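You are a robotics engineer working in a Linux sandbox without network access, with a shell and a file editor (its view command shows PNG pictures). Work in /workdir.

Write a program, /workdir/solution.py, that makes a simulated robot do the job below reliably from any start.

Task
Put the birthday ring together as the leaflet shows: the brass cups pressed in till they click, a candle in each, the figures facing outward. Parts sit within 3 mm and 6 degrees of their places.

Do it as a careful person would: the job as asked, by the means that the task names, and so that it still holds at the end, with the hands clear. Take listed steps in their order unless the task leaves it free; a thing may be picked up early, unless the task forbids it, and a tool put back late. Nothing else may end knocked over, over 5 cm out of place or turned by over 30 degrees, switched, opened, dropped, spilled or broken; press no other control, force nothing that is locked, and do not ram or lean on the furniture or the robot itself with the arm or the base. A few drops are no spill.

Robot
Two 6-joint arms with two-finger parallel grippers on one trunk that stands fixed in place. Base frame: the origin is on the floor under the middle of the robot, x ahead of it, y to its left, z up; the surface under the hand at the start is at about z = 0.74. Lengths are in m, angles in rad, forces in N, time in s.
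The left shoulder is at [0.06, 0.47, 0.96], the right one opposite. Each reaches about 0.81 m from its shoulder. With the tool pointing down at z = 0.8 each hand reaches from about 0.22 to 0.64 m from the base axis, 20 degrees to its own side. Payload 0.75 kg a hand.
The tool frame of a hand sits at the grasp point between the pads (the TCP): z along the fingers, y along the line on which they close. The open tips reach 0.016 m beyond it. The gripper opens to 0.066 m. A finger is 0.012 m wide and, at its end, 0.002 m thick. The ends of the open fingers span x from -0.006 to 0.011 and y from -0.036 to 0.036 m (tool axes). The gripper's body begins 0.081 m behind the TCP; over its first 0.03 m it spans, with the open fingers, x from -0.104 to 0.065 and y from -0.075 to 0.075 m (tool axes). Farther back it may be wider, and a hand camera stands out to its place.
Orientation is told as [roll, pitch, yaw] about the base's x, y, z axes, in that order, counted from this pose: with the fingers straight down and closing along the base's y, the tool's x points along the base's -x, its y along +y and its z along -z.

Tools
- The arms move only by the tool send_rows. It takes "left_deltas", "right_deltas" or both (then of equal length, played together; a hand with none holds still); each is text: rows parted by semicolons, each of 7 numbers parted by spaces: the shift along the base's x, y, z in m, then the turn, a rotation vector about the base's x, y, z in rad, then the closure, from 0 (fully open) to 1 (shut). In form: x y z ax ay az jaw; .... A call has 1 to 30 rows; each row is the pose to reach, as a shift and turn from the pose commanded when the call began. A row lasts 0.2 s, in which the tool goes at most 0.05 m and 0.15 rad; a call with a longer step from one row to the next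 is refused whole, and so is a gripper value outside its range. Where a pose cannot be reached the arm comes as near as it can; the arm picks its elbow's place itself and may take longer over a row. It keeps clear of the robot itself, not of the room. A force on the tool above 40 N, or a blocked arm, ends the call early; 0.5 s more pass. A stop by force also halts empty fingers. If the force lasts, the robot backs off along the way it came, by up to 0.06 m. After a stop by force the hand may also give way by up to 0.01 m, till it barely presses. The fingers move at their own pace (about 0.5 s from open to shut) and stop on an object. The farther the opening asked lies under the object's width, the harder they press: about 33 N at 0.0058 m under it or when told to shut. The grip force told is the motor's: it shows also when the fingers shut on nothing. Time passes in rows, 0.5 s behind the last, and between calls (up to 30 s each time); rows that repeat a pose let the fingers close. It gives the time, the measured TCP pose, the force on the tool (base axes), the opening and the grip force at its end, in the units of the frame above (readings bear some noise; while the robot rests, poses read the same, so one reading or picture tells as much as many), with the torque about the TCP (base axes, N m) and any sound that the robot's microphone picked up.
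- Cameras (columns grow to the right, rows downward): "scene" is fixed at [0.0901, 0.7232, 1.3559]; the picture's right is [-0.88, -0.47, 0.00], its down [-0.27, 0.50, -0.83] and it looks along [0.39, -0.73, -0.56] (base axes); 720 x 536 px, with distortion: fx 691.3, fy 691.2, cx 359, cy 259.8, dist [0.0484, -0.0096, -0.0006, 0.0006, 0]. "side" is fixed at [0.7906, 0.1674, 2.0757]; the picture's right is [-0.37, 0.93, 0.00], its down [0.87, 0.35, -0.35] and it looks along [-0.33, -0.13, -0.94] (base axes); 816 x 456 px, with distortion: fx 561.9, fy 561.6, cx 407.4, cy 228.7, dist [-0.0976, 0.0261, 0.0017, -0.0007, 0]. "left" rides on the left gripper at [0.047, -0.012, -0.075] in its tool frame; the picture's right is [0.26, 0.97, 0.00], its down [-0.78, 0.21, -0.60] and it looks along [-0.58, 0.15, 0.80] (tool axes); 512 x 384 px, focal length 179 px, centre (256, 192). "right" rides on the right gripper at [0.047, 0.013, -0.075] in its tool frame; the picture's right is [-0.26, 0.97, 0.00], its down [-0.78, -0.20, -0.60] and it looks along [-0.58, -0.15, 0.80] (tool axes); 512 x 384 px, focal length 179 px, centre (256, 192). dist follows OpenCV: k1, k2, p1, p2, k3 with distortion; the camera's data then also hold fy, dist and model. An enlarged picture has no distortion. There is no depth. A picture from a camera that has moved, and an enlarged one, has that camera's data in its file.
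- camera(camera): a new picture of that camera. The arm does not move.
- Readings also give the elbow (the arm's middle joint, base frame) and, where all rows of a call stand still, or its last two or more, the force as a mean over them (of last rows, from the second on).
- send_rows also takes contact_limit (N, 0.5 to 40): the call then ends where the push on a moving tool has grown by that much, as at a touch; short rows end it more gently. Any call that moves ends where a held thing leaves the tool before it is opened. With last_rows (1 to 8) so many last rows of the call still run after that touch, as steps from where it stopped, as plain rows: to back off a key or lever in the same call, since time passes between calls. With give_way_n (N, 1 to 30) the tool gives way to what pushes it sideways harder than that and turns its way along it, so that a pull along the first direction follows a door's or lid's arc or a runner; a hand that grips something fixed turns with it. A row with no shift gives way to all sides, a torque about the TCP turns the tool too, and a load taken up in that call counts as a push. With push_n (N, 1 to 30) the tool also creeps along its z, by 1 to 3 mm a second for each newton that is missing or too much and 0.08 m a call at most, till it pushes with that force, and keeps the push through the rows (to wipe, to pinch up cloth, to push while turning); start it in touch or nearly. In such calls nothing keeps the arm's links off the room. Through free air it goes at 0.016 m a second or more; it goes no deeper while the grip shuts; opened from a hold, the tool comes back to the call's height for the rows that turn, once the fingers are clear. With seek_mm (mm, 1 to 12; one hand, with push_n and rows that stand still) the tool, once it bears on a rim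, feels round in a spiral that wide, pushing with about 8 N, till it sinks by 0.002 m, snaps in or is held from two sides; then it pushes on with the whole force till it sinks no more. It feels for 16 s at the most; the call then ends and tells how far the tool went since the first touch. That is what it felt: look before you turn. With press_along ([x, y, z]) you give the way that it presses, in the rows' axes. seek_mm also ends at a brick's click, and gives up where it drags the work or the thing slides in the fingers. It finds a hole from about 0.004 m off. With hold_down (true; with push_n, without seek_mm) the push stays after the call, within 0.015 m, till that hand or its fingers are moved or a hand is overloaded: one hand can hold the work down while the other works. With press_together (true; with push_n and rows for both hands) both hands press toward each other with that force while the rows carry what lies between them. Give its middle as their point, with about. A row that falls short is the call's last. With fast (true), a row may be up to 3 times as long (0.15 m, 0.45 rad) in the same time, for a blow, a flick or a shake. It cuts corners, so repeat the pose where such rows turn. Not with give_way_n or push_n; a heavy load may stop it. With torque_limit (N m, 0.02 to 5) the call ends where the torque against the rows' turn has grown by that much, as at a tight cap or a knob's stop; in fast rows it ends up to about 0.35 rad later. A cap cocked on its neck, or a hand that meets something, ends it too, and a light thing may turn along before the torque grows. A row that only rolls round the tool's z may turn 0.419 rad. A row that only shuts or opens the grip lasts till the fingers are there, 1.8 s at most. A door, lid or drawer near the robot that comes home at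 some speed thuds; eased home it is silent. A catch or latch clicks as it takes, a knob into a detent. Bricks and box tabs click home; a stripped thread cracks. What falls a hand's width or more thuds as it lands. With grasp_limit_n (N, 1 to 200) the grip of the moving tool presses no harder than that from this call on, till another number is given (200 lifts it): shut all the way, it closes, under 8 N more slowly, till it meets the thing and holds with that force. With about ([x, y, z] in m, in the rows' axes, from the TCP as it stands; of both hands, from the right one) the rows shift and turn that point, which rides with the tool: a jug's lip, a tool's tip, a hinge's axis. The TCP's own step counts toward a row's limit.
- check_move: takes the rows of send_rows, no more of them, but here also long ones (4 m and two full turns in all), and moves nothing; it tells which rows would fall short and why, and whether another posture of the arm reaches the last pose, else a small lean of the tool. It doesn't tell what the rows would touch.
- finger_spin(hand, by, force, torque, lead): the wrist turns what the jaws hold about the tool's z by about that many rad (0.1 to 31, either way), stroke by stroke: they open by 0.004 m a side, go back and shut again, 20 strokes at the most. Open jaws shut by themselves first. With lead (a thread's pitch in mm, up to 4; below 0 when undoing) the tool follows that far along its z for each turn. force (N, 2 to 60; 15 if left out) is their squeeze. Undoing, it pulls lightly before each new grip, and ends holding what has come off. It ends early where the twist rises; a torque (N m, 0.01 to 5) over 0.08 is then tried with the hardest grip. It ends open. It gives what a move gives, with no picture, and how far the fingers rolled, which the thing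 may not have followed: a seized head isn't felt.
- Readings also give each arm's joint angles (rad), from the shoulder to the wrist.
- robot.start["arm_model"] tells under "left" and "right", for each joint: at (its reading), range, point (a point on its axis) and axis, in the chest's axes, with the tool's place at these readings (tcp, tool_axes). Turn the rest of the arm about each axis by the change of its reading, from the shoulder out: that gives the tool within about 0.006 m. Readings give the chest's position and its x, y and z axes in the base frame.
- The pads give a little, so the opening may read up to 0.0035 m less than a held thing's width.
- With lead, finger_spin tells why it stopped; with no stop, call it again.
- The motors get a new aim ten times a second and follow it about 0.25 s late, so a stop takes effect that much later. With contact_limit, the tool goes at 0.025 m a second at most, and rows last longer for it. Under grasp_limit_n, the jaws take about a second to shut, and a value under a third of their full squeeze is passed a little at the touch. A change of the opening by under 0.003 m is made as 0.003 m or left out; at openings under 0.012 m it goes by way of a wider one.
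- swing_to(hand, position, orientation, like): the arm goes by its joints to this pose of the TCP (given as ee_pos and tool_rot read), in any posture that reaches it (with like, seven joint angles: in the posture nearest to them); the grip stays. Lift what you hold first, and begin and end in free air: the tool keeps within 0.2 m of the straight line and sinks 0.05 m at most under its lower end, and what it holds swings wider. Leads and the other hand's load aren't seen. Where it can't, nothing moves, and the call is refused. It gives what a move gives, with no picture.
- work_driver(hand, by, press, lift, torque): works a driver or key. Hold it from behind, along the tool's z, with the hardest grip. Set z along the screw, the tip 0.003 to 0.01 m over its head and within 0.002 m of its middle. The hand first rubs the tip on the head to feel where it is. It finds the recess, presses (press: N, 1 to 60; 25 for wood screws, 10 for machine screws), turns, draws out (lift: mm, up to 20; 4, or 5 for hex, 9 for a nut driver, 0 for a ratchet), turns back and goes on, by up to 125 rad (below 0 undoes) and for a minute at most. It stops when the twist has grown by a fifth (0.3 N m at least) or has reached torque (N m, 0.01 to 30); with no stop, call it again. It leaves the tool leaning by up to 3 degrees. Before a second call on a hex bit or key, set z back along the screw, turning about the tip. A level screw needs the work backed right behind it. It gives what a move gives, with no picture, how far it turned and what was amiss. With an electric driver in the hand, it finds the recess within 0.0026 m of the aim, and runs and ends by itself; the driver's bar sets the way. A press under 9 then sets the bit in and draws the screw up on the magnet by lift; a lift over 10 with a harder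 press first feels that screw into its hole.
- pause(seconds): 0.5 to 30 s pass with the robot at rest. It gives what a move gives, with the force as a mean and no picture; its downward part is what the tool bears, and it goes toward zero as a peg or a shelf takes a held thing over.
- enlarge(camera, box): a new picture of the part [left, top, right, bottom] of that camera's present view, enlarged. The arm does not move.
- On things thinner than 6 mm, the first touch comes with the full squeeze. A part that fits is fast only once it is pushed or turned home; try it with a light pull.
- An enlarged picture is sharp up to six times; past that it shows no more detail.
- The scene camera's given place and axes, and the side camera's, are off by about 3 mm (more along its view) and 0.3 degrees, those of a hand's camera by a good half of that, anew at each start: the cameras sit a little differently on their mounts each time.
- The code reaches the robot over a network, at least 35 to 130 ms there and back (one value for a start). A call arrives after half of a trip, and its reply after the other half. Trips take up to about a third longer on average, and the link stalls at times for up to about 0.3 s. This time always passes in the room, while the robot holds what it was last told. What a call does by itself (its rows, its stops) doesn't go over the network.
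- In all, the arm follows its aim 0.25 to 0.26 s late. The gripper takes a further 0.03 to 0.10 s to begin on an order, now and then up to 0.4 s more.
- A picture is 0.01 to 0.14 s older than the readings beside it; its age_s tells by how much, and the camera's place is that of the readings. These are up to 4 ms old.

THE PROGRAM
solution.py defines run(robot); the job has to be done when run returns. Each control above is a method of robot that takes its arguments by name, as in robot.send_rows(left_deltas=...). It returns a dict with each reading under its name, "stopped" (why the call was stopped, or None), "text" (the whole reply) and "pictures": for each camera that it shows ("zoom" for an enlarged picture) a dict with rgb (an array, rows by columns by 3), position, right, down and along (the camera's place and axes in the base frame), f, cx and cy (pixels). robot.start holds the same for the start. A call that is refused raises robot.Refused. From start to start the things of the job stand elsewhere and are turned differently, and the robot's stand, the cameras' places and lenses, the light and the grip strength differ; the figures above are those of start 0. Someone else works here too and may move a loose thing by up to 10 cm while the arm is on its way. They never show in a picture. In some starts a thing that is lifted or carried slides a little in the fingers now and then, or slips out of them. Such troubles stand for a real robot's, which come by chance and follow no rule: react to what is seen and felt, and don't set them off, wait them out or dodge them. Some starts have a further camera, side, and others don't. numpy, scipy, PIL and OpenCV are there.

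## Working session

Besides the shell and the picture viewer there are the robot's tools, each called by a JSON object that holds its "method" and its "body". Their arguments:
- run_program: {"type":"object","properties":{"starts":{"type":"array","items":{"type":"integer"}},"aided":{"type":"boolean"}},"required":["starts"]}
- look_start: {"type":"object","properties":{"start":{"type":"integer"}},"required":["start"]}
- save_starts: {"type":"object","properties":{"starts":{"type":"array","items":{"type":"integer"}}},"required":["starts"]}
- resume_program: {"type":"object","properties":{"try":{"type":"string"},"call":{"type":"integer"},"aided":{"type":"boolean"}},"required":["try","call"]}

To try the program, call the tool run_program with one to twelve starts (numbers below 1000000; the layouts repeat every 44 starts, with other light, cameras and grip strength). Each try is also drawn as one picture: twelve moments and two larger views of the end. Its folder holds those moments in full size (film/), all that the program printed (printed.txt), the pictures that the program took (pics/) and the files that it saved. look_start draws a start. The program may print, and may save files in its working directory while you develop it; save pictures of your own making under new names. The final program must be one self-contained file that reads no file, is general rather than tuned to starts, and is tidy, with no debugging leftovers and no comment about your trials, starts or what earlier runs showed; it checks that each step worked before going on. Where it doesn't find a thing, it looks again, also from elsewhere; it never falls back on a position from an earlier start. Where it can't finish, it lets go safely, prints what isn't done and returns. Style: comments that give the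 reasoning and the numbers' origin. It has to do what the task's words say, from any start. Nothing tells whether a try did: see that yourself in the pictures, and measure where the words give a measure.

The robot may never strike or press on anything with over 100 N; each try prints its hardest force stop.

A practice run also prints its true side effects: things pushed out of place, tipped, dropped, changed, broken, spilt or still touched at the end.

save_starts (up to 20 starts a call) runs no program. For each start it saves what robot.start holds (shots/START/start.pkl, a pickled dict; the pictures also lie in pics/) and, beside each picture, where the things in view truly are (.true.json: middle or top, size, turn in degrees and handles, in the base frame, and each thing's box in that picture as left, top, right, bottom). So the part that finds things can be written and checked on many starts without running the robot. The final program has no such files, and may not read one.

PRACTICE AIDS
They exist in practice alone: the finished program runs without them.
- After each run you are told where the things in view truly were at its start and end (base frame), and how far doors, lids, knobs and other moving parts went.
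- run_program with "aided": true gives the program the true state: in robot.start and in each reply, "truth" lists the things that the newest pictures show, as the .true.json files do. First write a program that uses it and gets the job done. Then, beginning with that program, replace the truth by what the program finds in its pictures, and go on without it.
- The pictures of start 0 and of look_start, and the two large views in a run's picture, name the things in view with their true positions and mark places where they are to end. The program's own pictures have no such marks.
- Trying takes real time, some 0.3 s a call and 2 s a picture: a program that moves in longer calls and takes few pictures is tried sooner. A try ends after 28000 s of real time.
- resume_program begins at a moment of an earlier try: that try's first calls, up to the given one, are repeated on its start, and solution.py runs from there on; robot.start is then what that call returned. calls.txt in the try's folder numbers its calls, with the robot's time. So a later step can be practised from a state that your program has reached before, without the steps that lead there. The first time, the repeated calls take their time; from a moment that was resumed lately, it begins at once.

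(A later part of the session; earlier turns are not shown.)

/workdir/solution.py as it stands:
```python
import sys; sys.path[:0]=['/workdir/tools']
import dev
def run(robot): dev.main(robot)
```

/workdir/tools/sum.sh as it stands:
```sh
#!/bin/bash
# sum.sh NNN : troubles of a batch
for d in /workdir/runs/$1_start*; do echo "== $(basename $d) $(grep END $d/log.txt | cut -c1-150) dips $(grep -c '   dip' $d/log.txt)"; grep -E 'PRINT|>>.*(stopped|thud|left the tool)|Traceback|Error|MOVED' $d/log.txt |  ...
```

{"method": "run_program", "body": {"starts": [6,7,8,9,10,11], "aided": true}}

```text
start 6: the program ran to its end; ended at 159 s after 80 calls; force stops 0; side effects: none; picture: runs/031_start6/film.png
truly, at the start (base frame, m): ring quarter middle [0.447, 0.096, 0.749], turned 159.0 degrees; ring quarter middle [0.461, 0.261, 0.749], turned 33.0 degrees; ring quarter middle [0.271, 0.007, 0.749], turned -62.0 degrees; ring quarter middle [0.287, 0.319, 0.749], turned 144.0 degrees; birthday candle middle [0.531, -0.083, 0.785], turned 168.0 degrees; birthday candle middle [0.523, -0.121, 0.785], turned 168.0 degrees; birthday candle middle [0.515, -0.159, 0.785], turned 168.0 degrees; birthday candle middle [0.507, -0.197, 0.785], turned 168.0 degrees; birthday candle middle [0.499, -0.235, 0.785], turned 168.0 degrees; heart figure middle [0.342, -0.258, 0.764], turned -23.0 degrees; flower figure middle [0.351, -0.152, 0.768], turned 74.0 degrees; five figure middle [0.375, -0.042, 0.771], turned -43.0 degrees; brass candle cup middle [0.268, 0.167, 0.752], turned -110.0 degrees; brass candle cup middle [0.259, -0.177, 0.752], turned 36.0 degrees; brass candle cup middle [0.224, -0.119, 0.752], turned 100.0 degrees; brass candle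 cup middle [0.447, -0.017, 0.752], turned -34.0 degrees
truly, at the end (base frame, m): ring quarter middle [0.447, 0.096, 0.749], turned 159.0 degrees; ring quarter middle [0.461, 0.261, 0.749], turned 33.0 degrees; ring quarter middle [0.273, 0.009, 0.749], turned -62.0 degrees; ring quarter middle [0.287, 0.319, 0.749], turned 144.0 degrees; birthday candle middle [0.531, -0.083, 0.785], turned 168.0 degrees; birthday candle middle [0.523, -0.121, 0.785], turned 168.0 degrees; birthday candle middle [0.515, -0.159, 0.785], turned 168.0 degrees; birthday candle middle [0.507, -0.197, 0.785], turned 168.0 degrees; birthday candle middle [0.499, -0.235, 0.785], turned 168.0 degrees; heart figure middle [0.342, -0.258, 0.764], turned -23.0 degrees; flower figure middle [0.351, -0.152, 0.768], turned 74.0 degrees; five figure middle [0.375, -0.042, 0.771], turned -43.0 degrees; brass candle cup middle [0.268, 0.167, 0.752], turned -110.0 degrees; brass candle cup middle [0.259, -0.177, 0.752], turned 36.0 degrees; brass candle cup middle [0.224, -0.119, 0.752], turned 100.0 degrees; brass candle cup middle [0.447, -0.017, 0.752], turned -34.0 degrees
CRASH
undone 17

start 7: the program ran to its end; ended at 178 s after 95 calls; force stops 0; side effects: none; picture: runs/031_start7/film.png
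truly, at the start (base frame, m): ring quarter middle [0.536, -0.005, 0.749], turned 82.0 degrees; ring quarter middle [0.594, 0.185, 0.749], turned -99.0 degrees; ring quarter middle [0.361, 0.167, 0.749], turned -82.0 degrees; ring quarter middle [0.474, 0.174, 0.749], turned -93.0 degrees; birthday candle middle [0.632, -0.198, 0.785], turned 178.0 degrees; birthday candle middle [0.63, -0.237, 0.785], turned 178.0 degrees; birthday candle middle [0.629, -0.276, 0.785], turned 178.0 degrees; birthday candle middle [0.627, -0.315, 0.785], turned 178.0 degrees; birthday candle middle [0.626, -0.354, 0.785], turned 178.0 degrees; heart figure middle [0.568, -0.305, 0.764], turned 121.0 degrees; flower figure middle [0.545, -0.135, 0.768], turned 15.0 degrees; five figure middle [0.442, -0.27, 0.771], turned -47.0 degrees; brass candle cup middle [0.387, -0.055, 0.752], turned -79.0 degrees; brass candle cup middle [0.341, -0.209, 0.752], turned 79.0 degrees; brass candle cup middle [0.39, -0.268, 0.752], turned 9.0 degrees; brass candle cup middle [0.4, 0.046, 0.752], turned -15.0 degrees
truly, at the end (base frame, m): ring quarter middle [0.536, -0.005, 0.749], turned 82.0 degrees; ring quarter middle [0.594, 0.185, 0.749], turned -99.0 degrees; ring quarter middle [0.361, 0.167, 0.749], turned -82.0 degrees; ring quarter middle [0.474, 0.174, 0.749], turned -93.0 degrees; birthday candle middle [0.632, -0.198, 0.785], turned 178.0 degrees; birthday candle middle [0.63, -0.237, 0.785], turned 178.0 degrees; birthday candle middle [0.629, -0.276, 0.785], turned 178.0 degrees; birthday candle middle [0.627, -0.315, 0.785], turned 178.0 degrees; birthday candle middle [0.626, -0.354, 0.785], turned 178.0 degrees; heart figure middle [0.568, -0.305, 0.764], turned 121.0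 degrees; flower figure middle [0.545, -0.135, 0.768], turned 15.0 degrees; five figure middle [0.442, -0.27, 0.771], turned -47.0 degrees; brass candle cup middle [0.392, -0.052, 0.752], turned -76.0 degrees; brass candle cup middle [0.341, -0.209, 0.752], turned 79.0 degrees; brass candle cup middle [0.39, -0.268, 0.752], turned 9.0 degrees; brass candle cup middle [0.4, 0.046, 0.752], turned -15.0 degrees
CRASH
undone 17

start 8: the program ran to its end; ended at 269 s after 140 calls; force stops 0; side effects: none; picture: runs/031_start8/film.png
truly, at the start (base frame, m): ring quarter middle [0.488, 0.204, 0.749], turned 93.0 degrees; ring quarter middle [0.545, 0.389, 0.749], turned 4.0 degrees; ring quarter middle [0.343, 0.243, 0.749], turned 179.0 degrees; ring quarter middle [0.308, 0.136, 0.749], turned -160.0 degrees; birthday candle middle [0.525, -0.054, 0.785], turned 180.0 degrees; birthday candle middle [0.525, -0.093, 0.785], turned 180.0 degrees; birthday candle middle [0.525, -0.132, 0.785], turned 180.0 degrees; birthday candle middle [0.525, -0.171, 0.785], turned 180.0 degrees; birthday candle middle [0.525, -0.21, 0.785], turned 180.0 degrees; heart figure middle [0.544, 0.013, 0.764], turned 6.0 degrees; flower figure middle [0.352, -0.103, 0.768], turned -29.0 degrees; five figure middle [0.224, -0.071, 0.771], turned 142.0 degrees; brass candle cup middle [0.453, 0.075, 0.752], turned 171.0 degrees; brass candle cup middle [0.31, -0.015, 0.752], turned 157.0 degrees; brass candle cup middle [0.674, -0.18, 0.752], turned -32.0 degrees; brass candle cup middle [0.37, 0.024, 0.752], turned 85.0 degrees
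truly, at the end (base frame, m): ring quarter middle [0.488, 0.204, 0.749], turned 93.0 degrees; ring quarter middle [0.545, 0.389, 0.749], turned 4.0 degrees; ring quarter middle [0.343, 0.243, 0.749], turned 179.0 degrees; ring quarter middle [0.308, 0.132, 0.749], turned -160.0 degrees; birthday candle middle [0.525, -0.054, 0.785], turned 180.0 degrees; birthday candle middle [0.525, -0.093, 0.785], turned 180.0 degrees; birthday candle middle [0.525, -0.132, 0.785], turned 180.0 degrees; birthday candle middle [0.525, -0.171, 0.785], turned 180.0 degrees; birthday candle middle [0.525, -0.21, 0.785], turned 180.0 degrees; heart figure middle [0.544, 0.013, 0.764], turned 6.0 degrees; flower figure middle [0.352, -0.103, 0.768], turned -29.0 degrees; five figure middle [0.224, -0.071, 0.771], turned 142.0 degrees; brass candle cup middle [0.453, 0.075, 0.752], turned 171.0 degrees; brass candle cup middle [0.31, -0.015, 0.752], turned 157.0 degrees; brass candle cup middle [0.674, -0.18, 0.752], turned -32.0 degrees; brass candle cup middle [0.37, 0.024, 0.752], turned 85.0 degrees
CRASH
undone 17

start 9: the program ran to its end; ended at 161 s after 80 calls; force stops 0; side effects: none; picture: runs/031_start9/film.png
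truly, at the start (base frame, m): ring quarter middle [0.469, -0.008, 0.749], turned -79.0 degrees; ring quarter middle [0.471, 0.202, 0.749], turned 100.0 degrees; ring quarter middle [0.311, 0.176, 0.749], turned -173.0 degrees; ring quarter middle [0.329, 0.025, 0.749], turned 172.0 degrees; birthday candle middle [0.515, -0.153, 0.785], turned 180.0 degrees; birthday candle middle [0.515, -0.192, 0.785], turned 180.0 degrees; birthday candle middle [0.514, -0.231, 0.785], turned 180.0 degrees; birthday candle middle [0.514, -0.27, 0.785], turned 180.0 degrees; birthday candle middle [0.514, -0.309, 0.785], turned 180.0 degrees; heart figure middle [0.324, -0.302, 0.764], turned -12.0 degrees; flower figure middle [0.318, -0.068, 0.768], turned 75.0 degrees; five figure middle [0.328, -0.249, 0.771], turned -169.0 degrees; brass candle cup middle [0.229, -0.267, 0.752], turned -141.0 degrees; brass candle cup middle [0.42, -0.361, 0.752], turned 17.0 degrees; brass candle cup middle [0.344, -0.193, 0.752], turned 0.0 degrees; brass candle cup middle [0.716, -0.271, 0.752], turned -49.0 degrees
truly, at the end (base frame, m): ring quarter middle [0.469, -0.008, 0.749], turned -79.0 degrees; ring quarter middle [0.471, 0.202, 0.749], turned 100.0 degrees; ring quarter middle [0.311, 0.176, 0.749], turned -173.0 degrees; ring quarter middle [0.329, 0.024, 0.749], turned 173.0 degrees; birthday candle middle [0.515, -0.153, 0.785], turned 180.0 degrees; birthday candle middle [0.515, -0.192, 0.785], turned 180.0 degrees; birthday candle middle [0.514, -0.231, 0.785], turned 180.0 degrees; birthday candle middle [0.514, -0.27, 0.785], turned 180.0 degrees; birthday candle middle [0.514, -0.309, 0.785], turned 180.0 degrees; heart figure middle [0.324, -0.302, 0.764],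 turned -12.0 degrees; flower figure middle [0.318, -0.068, 0.768], turned 75.0 degrees; five figure middle [0.328, -0.249, 0.771], turned -169.0 degrees; brass candle cup middle [0.229, -0.267, 0.752], turned -141.0 degrees; brass candle cup middle [0.42, -0.361, 0.752], turned 17.0 degrees; brass candle cup middle [0.344, -0.193, 0.752], turned 0.0 degrees; brass candle cup middle [0.716, -0.271, 0.752], turned -49.0 degrees
CRASH
undone 17

start 10: the program ran to its end; ended at 154 s after 80 calls; force stops 0; side effects: none; picture: runs/031_start10/film.png
truly, at the start (base frame, m): ring quarter middle [0.518, 0.095, 0.749], turned -62.0 degrees; ring quarter middle [0.534, 0.281, 0.749], turned 5.0 degrees; ring quarter middle [0.342, 0.025, 0.749], turned 150.0 degrees; ring quarter middle [0.372, 0.257, 0.749], turned -57.0 degrees; birthday candle middle [0.559, -0.135, 0.785], turned -175.0 degrees; birthday candle middle [0.562, -0.174, 0.785], turned -175.0 degrees; birthday candle middle [0.566, -0.212, 0.785], turned -175.0 degrees; birthday candle middle [0.569, -0.251, 0.785], turned -175.0 degrees; birthday candle middle [0.573, -0.29, 0.785], turned -175.0 degrees; heart figure middle [0.722, -0.274, 0.764], turned 148.0 degrees; flower figure middle [0.39, -0.278, 0.749], turned -83.0 degrees; five figure middle [0.362, -0.141, 0.771], turned 3.0 degrees; brass candle cup middle [0.486, -0.064, 0.752], turned 70.0 degrees; brass candle cup middle [0.287, -0.144, 0.752], turned 169.0 degrees; brass candle cup middle [0.33, -0.284, 0.752], turned 152.0 degrees; brass candle cup middle [0.252, -0.273, 0.752], turned 73.0 degrees
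truly, at the end (base frame, m): ring quarter middle [0.518, 0.095, 0.749], turned -62.0 degrees; ring quarter middle [0.534, 0.281, 0.749], turned 5.0 degrees; ring quarter middle [0.343, 0.027, 0.749], turned 150.0 degrees; ring quarter middle [0.372, 0.257, 0.749], turned -57.0 degrees; birthday candle middle [0.559, -0.135, 0.785], turned -175.0 degrees; birthday candle middle [0.562, -0.174, 0.785], turned -175.0 degrees; birthday candle middle [0.566, -0.212, 0.785], turned -175.0 degrees; birthday candle middle [0.569, -0.251, 0.785], turned -175.0 degrees; birthday candle middle [0.573, -0.29, 0.785], turned -175.0 degrees; heart figure middle [0.722, -0.274, 0.764], turned 148.0 degrees; flower figure middle [0.39, -0.278, 0.749], turned -83.0 degrees; five figure middle [0.362, -0.141, 0.771], turned 3.0 degrees; brass candle cup middle [0.486, -0.064, 0.752], turned 70.0 degrees; brass candle cup middle [0.287, -0.144, 0.752], turned 169.0 degrees; brass candle cup middle [0.33, -0.284, 0.752], turned 152.0 degrees; brass candle cup middle [0.252, -0.273, 0.752], turned 73.0 degrees
CRASH
undone 17

start 11: the program ran to its end; ended at 154 s after 79 calls; force stops 0; side effects: none; picture: runs/031_start11/film.png
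truly, at the start (base frame, m): ring quarter middle [0.46, -0.073, 0.749], turned -10.0 degrees; ring quarter middle [0.502, 0.21, 0.749], turned -75.0 degrees; ring quarter middle [0.273, 0.176, 0.749], turned -74.0 degrees; ring quarter middle [0.374, 0.106, 0.749], turned -91.0 degrees; birthday candle middle [0.525, -0.204, 0.785], turned 180.0 degrees; birthday candle middle [0.525, -0.243, 0.785], turned 180.0 degrees; birthday candle middle [0.525, -0.282, 0.785], turned 180.0 degrees; birthday candle middle [0.525, -0.321, 0.785], turned 180.0 degrees; birthday candle middle [0.525, -0.36, 0.785], turned 180.0 degrees; heart figure middle [0.467, -0.332, 0.764], turned 97.0 degrees; flower figure middle [0.307, -0.124, 0.768], turned -14.0 degrees; five figure middle [0.233, -0.195, 0.771], turned -76.0 degrees; brass candle cup middle [0.369, -0.22, 0.752], turned 5.0 degrees; brass candle cup middle [0.298, -0.176, 0.752], turned -177.0 degrees; brass candle cup middle [0.472, -0.243, 0.752], turned -43.0 degrees; brass candle cup middle [0.452, -0.148, 0.752], turned -88.0 degrees
truly, at the end (base frame, m): ring quarter middle [0.46, -0.07, 0.749], turned -11.0 degrees; ring quarter middle [0.502, 0.21, 0.749], turned -75.0 degrees; ring quarter middle [0.273, 0.176, 0.749], turned -74.0 degrees; ring quarter middle [0.374, 0.106, 0.749], turned -91.0 degrees; birthday candle middle [0.525, -0.204, 0.785], turned 180.0 degrees; birthday candle middle [0.525, -0.243, 0.785], turned 180.0 degrees; birthday candle middle [0.525, -0.282, 0.785], turned 180.0 degrees; birthday candle middle [0.525, -0.321, 0.785], turned 180.0 degrees; birthday candle middle [0.525, -0.36, 0.785], turned 180.0 degrees; heart figure middle [0.467, -0.332, 0.764], turned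 97.0 degrees; flower figure middle [0.307, -0.124, 0.768], turned -14.0 degrees; five figure middle [0.233, -0.195, 0.771], turned -76.0 degrees; brass candle cup middle [0.369, -0.22, 0.752], turned 5.0 degrees; brass candle cup middle [0.298, -0.176, 0.752], turned -177.0 degrees; brass candle cup middle [0.472, -0.243, 0.752], turned -43.0 degrees; brass candle cup middle [0.452, -0.148, 0.752], turned -88.0 degrees
CRASH
undone 17
```

```bash
cd /workdir; tools/sum.sh 031
```

```text
== 031_start10 END 80 t 154.1 cpu 41 ['the blue quarter', 'the green quarter', 'the yellow quarter', 'the red quarter', 'a cup in the blue quarter', 'a cup in the gr dips 0
      1 Traceback (most recent call last):
      1 ValueError: min() iterable argument is empty
== 031_start11 END 79 t 153.7 cpu 37 ['the blue quarter', 'the green quarter', 'the yellow quarter', 'the red quarter', 'a cup in the blue quarter', 'a cup in the gr dips 0
      1 Traceback (most recent call last):
      1 ValueError: min() iterable argument is empty
== 031_start6 END 80 t 159.0 cpu 38 ['the blue quarter', 'the green quarter', 'the yellow quarter', 'the red quarter', 'a cup in the blue quarter', 'a cup in the gr dips 0
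      1 Traceback (most recent call last):
      1 ValueError: min() iterable argument is empty
== 031_start7 END 95 t 178.4 cpu 39 ['the blue quarter', 'the green quarter', 'the yellow quarter', 'the red quarter', 'a cup in the blue quarter', 'a cup in the gr dips 0
      1 Traceback (most recent call last):
      1 ValueError: min() iterable argument is empty
== 031_start8 END 140 t 268.9 cpu 58 ['the blue quarter', 'the green quarter', 'the yellow quarter', 'the red quarter', 'a cup in the blue quarter', 'a cup in the g dips 0
      1 Traceback (most recent call last):
      1 ValueError: min() iterable argument is empty
== 031_start9 END 80 t 160.5 cpu 40 ['the blue quarter', 'the green quarter', 'the yellow quarter', 'the red quarter', 'a cup in the blue quarter', 'a cup in the gr dips 0
      1 Traceback (most recent call last):
      1 ValueError: min() iterable argument is empty
```

```bash
cd /workdir; grep -A30 Traceback runs/031_start6/log.txt | tail -14 | cut -c1-170; grep -E 'find|SURVEY' runs/031_start8/log.txt | cut -c1-220
```

```text
                                      ~~~~~~~~~~~~~~^^^^^^^
  File "/workdir/src/k_job.py", line 85, in set_aside
    errand.pick()
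    ~~~~~~~~~~~^^
  File "/workdir/tools/dev.py", line 53, in g
    r=f(self,*a,**k)
  File "/workdir/src/j_errand.py", line 66, in pick
    self.see_held(arm.close_view(outline_of(self.kind, thing.T)))
                  ~~~~~~~~~~~~~~^^^^^^^^^^^^^^^^^^^^^^^^^^^^^^^^
  File "/workdir/src/d_arm.py", line 265, in close_view
    return HandView(self, self.picture((*corner, *(corner + extent))))
                          ~~~~~~~~~~~~^^^^^^^^^^^^^^^^^^^^^^^^^^^^^^^
  File "/workdir/src/d_arm.py", line 249, in picture
    return self.robot.enlarge(camera=self.name, box=[int(v) for v in box])["pictures"]["zoom"]
   find blue 18 [99 100 0.479,0.202] [54 15 0.490,0.270]
   find green 18 [99 98 0.546,0.396] [55 29 0.489,0.368]
   find yellow 18 [98 98 0.343,0.234] [54 27 0.281,0.265]
   find red 18 [99 97 0.311,0.128] [51 31 0.240,0.136]
   find five 18 [99 37 0.223,-0.069] [65 29 0.165,-0.036 L]
   find flower 18 [99 82 0.350,-0.102]
   find heart 18 [99 87 0.543,0.012]
   find cup 18 [95 93 0.452,0.074] [92 94 0.369,0.024] [93 92 0.309,-0.014] [98 74 0.344,-0.171] [93 73 0.670,-0.179] [97 64 0.509,0.522 L]
   find candle 18 [99 99 0.523,-0.054] [97 99 0.523,-0.093] [96 90 0.523,-0.132] [98 81 0.523,-0.171] [98 79 0.522,-0.209] [47 28 0.709,-0.540 L]
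   find blue 36 [99 99 0.479,0.202] [53 27 0.503,0.144]
   find green 36 [99 96 0.546,0.396] [59 28 0.609,0.385]
   find yellow 36 [98 96 0.343,0.234] [54 26 0.281,0.266]
   find red 36 [100 98 0.311,0.128] [55 16 0.245,0.120]
   find five 36 [100 67 0.224,-0.069]
   find flower 36 [99 83 0.349,-0.102]
   find heart 36 [100 78 0.543,0.012]
   find cup 36 [96 97 0.452,0.074] [89 90 0.309,-0.015] [94 85 0.369,0.024] [87 70 0.670,-0.179] [96 62 0.345,-0.171] [97 51 0.505,0.509 L]
   find candle 36 [97 100 0.522,-0.054] [99 91 0.524,-0.170] [97 79 0.523,-0.131] [98 77 0.524,-0.210] [97 69 0.523,-0.092] [56 22 0.591,-0.232 L]
SURVEY blue 0.479,0.202 y93; green 0.546,0.396 y4; yellow 0.343,0.234 y178; red 0.311,0.128 y-161; five 0.224,-0.069 y141; flower 0.349,-0.102 y151; heart 0.543,0.012 y5; cup 0.452,0.074; cup 0.309,-0.015; cup 0.369,0.02
```

```bash
cd /workdir && cat tools/dev.py && cat tools/stub.sh && wc -l src/*
```

```text
# dev harness: logs and overlays round the real modules
import sys,pickle,os,time,traceback; sys.path[:0]=['/workdir/src','/workdir/tools']
import k_job, j_errand, h_world, i_plan, d_arm, c_vision
from k_job import *
from dbg import overlay
np.set_printoptions(precision=1,suppress=True,linewidth=200)
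F=open('log.txt','a'); ROBOT=[None]; N=[0]; JOB=[None]
def log(*a): print(*a,file=F,flush=True)
def mm(v): return np.array(v)*1000
class Spy:
    USUAL=('time','left_','right_','chest','stops so far','right joints allow','left joints allow')
    def __init__(s,r): s.r=r; s.n=0; s.t=0
    seen=[]
    def truth(s,r):
        t=r.get('truth') or []
        if isinstance(t,dict): t=t.get('things',[])
        tcp=[np.array(r[h+'_ee_pos']) for h in('left','right') if h+'_ee_pos' in r]
        for x in t:
            c=np.array(x['centre']); n=x['name']
            if any(n==m and norm(c-d)<0.006 for m,d in s.seen): continue
            job=JOB[0]; e=job and job.errand
            if e and e.held is not None and min(norm(c-p) for p in tcp)<0.08: continue
            s.seen.append((n,c))
            if job and job.world.table is not None:
                near=min([norm(apply(th.T,CORES[th.kind].mean(0))[:2]-c[:2]) for th in job.world.things if th.kind in n.split() or (th.kind in QUARTERS and 'quarter' in n)],default=1)
                if near>0.015: log('MOVED',s.n,n,c.round(3).tolist(),'tilt',x.get('tilt'),'from belief %.0f mm'%(near*1000))
    def __getattr__(s,k):
        f=getattr(s.r,k)
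        if not callable(f) or k=='Refused': return f
        def g(**kw):
            r=f(**kw); s.n+=1; s.t=r.get('time',s.t)
            s.truth(r)
            if k not in('camera','enlarge'):
                for l in r['text'].split('\n'):
                    if not l.startswith(s.USUAL): log('    >>',s.n,k,l[:200])
            return r
        return g
def shot(view,items,tag=''):
    N[0]+=1; cv2.imwrite(f'o{N[0]:03d}{tag}.jpg',overlay(view,items)[...,::-1]); return N[0]
def save(job,name):
    w=job.world; r=w.arms[0].robot; fx=w.fixed; w.fixed=None; rs=[a.reply for a in w.arms]; e=job.errand; job.errand=None
    for a in w.arms: a.robot=None; a.reply=None
    pickle.dump(job,open(name,'wb')); w.fixed=fx; job.errand=e
    for a,x in zip(w.arms,rs): a.robot=r; a.reply=x
def restore(robot,path):
    job=pickle.load(open(path,'rb')); w=job.world; w.fixed=fixed_room(w.table)
    for a in w.arms: a.robot=robot; a.read(robot.start)
    return job
def wrap_(cls,name,before=None,after=None):
    f=getattr(cls,name)
    def g(self,*a,**k):
        c=before(self,*a,**k) if before else None
        r=f(self,*a,**k)
        if after: after(self,r,c,*a,**k)
        return r
    setattr(cls,name,g)
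LAST=[None]
def fit_(views,bodies,*a,**k):
    if LAST[0]==(id(views[0]),ROBOT[0].n,tuple(b.kind for b in bodies)):
        H=c_vision.fit(views,bodies,*a,**k); sc=min(b.score for b in bodies)
        if sc>LAST[1]+.05: LAST[1]=sc; log('     refit',f'o{shot(views[0],bodies,bodies[-1].kind)}',*[f'{b.kind} {b.score:.2f}/{b.count} {mm(difference(b.T,T))}' for b,T in zip(bodies,LAST[2])])
        return H
    T0=[b.T.copy() for b in bodies]; v=views[0]
    rec=pickle.dumps(dict(raw=cv2.imencode('.jpg',v.raw,[1,96])[1],hidden=cv2.imencode('.png',v.hidden)[1],T=v.T,f=v.f,centre=v.centre,white=v.arm.white,bodies=bodies,args=a,tool=v.tool,arm=v.arm.name))
    H=c_vision.fit(views,bodies,*a,**k)
    LAST[:]=[(id(v),ROBOT[0].n,tuple(b.kind for b in bodies)) if bodies[0].kind!='five' or a[0] is not None or not a[1] else None,min(b.score for b in bodies),T0]
    n=shot(views[0],bodies,bodies[-1].kind); open(f'v{n:03d}.pkl','wb').write(rec)
    log('   fit',f'o{n}',*[f'{b.kind} {b.score:.2f}/{b.count} {mm(difference(b.T,T))}' for b,T in zip(bodies,T0)]); return H
h_world.fit=j_errand.fit=k_job.fit=fit_
def things(w): return '; '.join(f"{t.kind} {t.T[0,3]:.3f},{t.T[1,3]:.3f}"+(f" y{yaw_of(t.T)/DEG:.0f}" if t.kind not in('cup','candle') else '')+(' LYING' if t.T[2,2]<.9 else '') for t in w.things if not t.seated)
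_find=h_world.find
def find_(views,kind,*a,**k):
    r=_find(views,kind,*a,**k); log('   find',kind,len(views),*[f"[{b.colour_score*100:.0f} {b.score*100:.0f} {b.T[0,3]:.3f},{b.T[1,3]:.3f}{' L'*int(b.T[2,2]<.9)}]" for b in r[:COUNTS[kind]+1]]); return r
h_world.find=find_
def step0(job,place):
    n=ROBOT[0].n; save(job,f'j{n}.pkl'); log(f'STEP call {n} t {ROBOT[0].t:.0f}',place,'ring',mm(job.ring[:2,3]),round(yaw_of(job.ring)/DEG))
wrap_(Job,'step',step0)
wrap_(World,'survey',None,lambda w,*a:log('SURVEY',things(w)))
wrap_(World,'find_again',lambda w,t:log('FIND AGAIN',t,'call',ROBOT[0].n))
wrap_(Errand,'approach',lambda e:log('  pick',e.kind,e.arm.name,'lean',e.grip.lean,'w',mm(e.grip.width),'final',e.move.final,mm(e.move.start[:2,3]),'->',mm(e.move.end[:2,3]),'elbow %.2f %.2f'%tuple(e.arm.joints(T@e.grip.T)[2] for T in (e.move.start,e.move.end)),'LYING'*int(e.move.start[2,2]<.9)),lambda e,r,c:r or log('  replan'))
wrap_(Errand,'pick',None,lambda e,r,c:log('  picked w',mm(e.arm.width).round(1),'held off',mm(difference(e.held,inverse(e.grip.T)))))
def dip1(a,r,c,T,p,span=0): d=difference(a.T@pose(None,p),T@pose(None,p)); log('   dip',ROBOT[0].n-c,'calls',mm(d),'F',a.reply[a.name+'_ft_force'])
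wrap_(Arm,'dip',lambda *a:ROBOT[0].n,dip1)
wrap_(Arm,'sink',lambda a,d:(ROBOT[0].n,a.T),lambda a,r,c,d:log('   sink',ROBOT[0].n-c[0],'calls, to seat',round((d-.004)*1000,1),'went',mm(difference(a.T,c[1])),'F',a.reply[a.name+'_ft_force']))
wrap_(Arm,'press',lambda a,p,f:a.T@pose(None,p),lambda a,r,c,p,f:log('   press',f,'clicked',a.clicked,mm(difference(a.T@pose(None,p),c))))
wrap_(Errand,'give_up',lambda e:log('GIVE UP holds',e.holds(),'w',mm(e.arm.width)))
wrap_(Place,'misfit',None,lambda p,r,c,*a:log('  misfit',p,'%.1f mm %.1f deg'%(r[0]*1000,r[1]/DEG)))
wrap_(Job,'look_over',lambda j:(save(j,f'j{ROBOT[0].n}.pkl'),log('LOOK OVER call',ROBOT[0].n)))
import builtins
def print_(*a): log('PRINT',*a); None
k_job.print=print_
def main(robot,resume=None,call=0):
    robot=ROBOT[0]=Spy(robot); robot.n=call; t0=time.process_time()
    job=JOB[0]=restore(robot,resume) if resume else Job(robot)
    try:
        if not resume: job.prepare()
        job.build()
    except Trouble as t: print_('GIVING UP '+str(t))
    except Exception: log(traceback.format_exc()); print('CRASH')
    job.withdraw()
    save(job,'end.pkl'); log('END',robot.n,'t',robot.t,'cpu',round(time.process_time()-t0),[str(p) for p in job.undone()]); print('undone',len(job.undone()))
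#!/bin/bash
# stub.sh [RUN CALL] : dev harness as solution.py
if [ -n "$1" ]; then a=", '/workdir/runs/$1/j$2.pkl', $2"; fi
printf "import sys; sys.path[:0]=['/workdir/tools']\nimport dev\ndef run(robot): dev.main(robot$a)\n" > /workdir/solution.py
      0 src/__pycache__
    117 src/a_geometry.py
    176 src/b_shapes.py
    335 src/c_vision.py
    297 src/d_arm.py
    235 src/e_finding.py
    128 src/f_table.py
    160 src/g_room.py
    323 src/h_world.py
      6 src/header.txt
    149 src/i_plan.py
    239 src/j_errand.py
    287 src/k_job.py
   2452 totalwc: src/__pycache__: Is a directory
```

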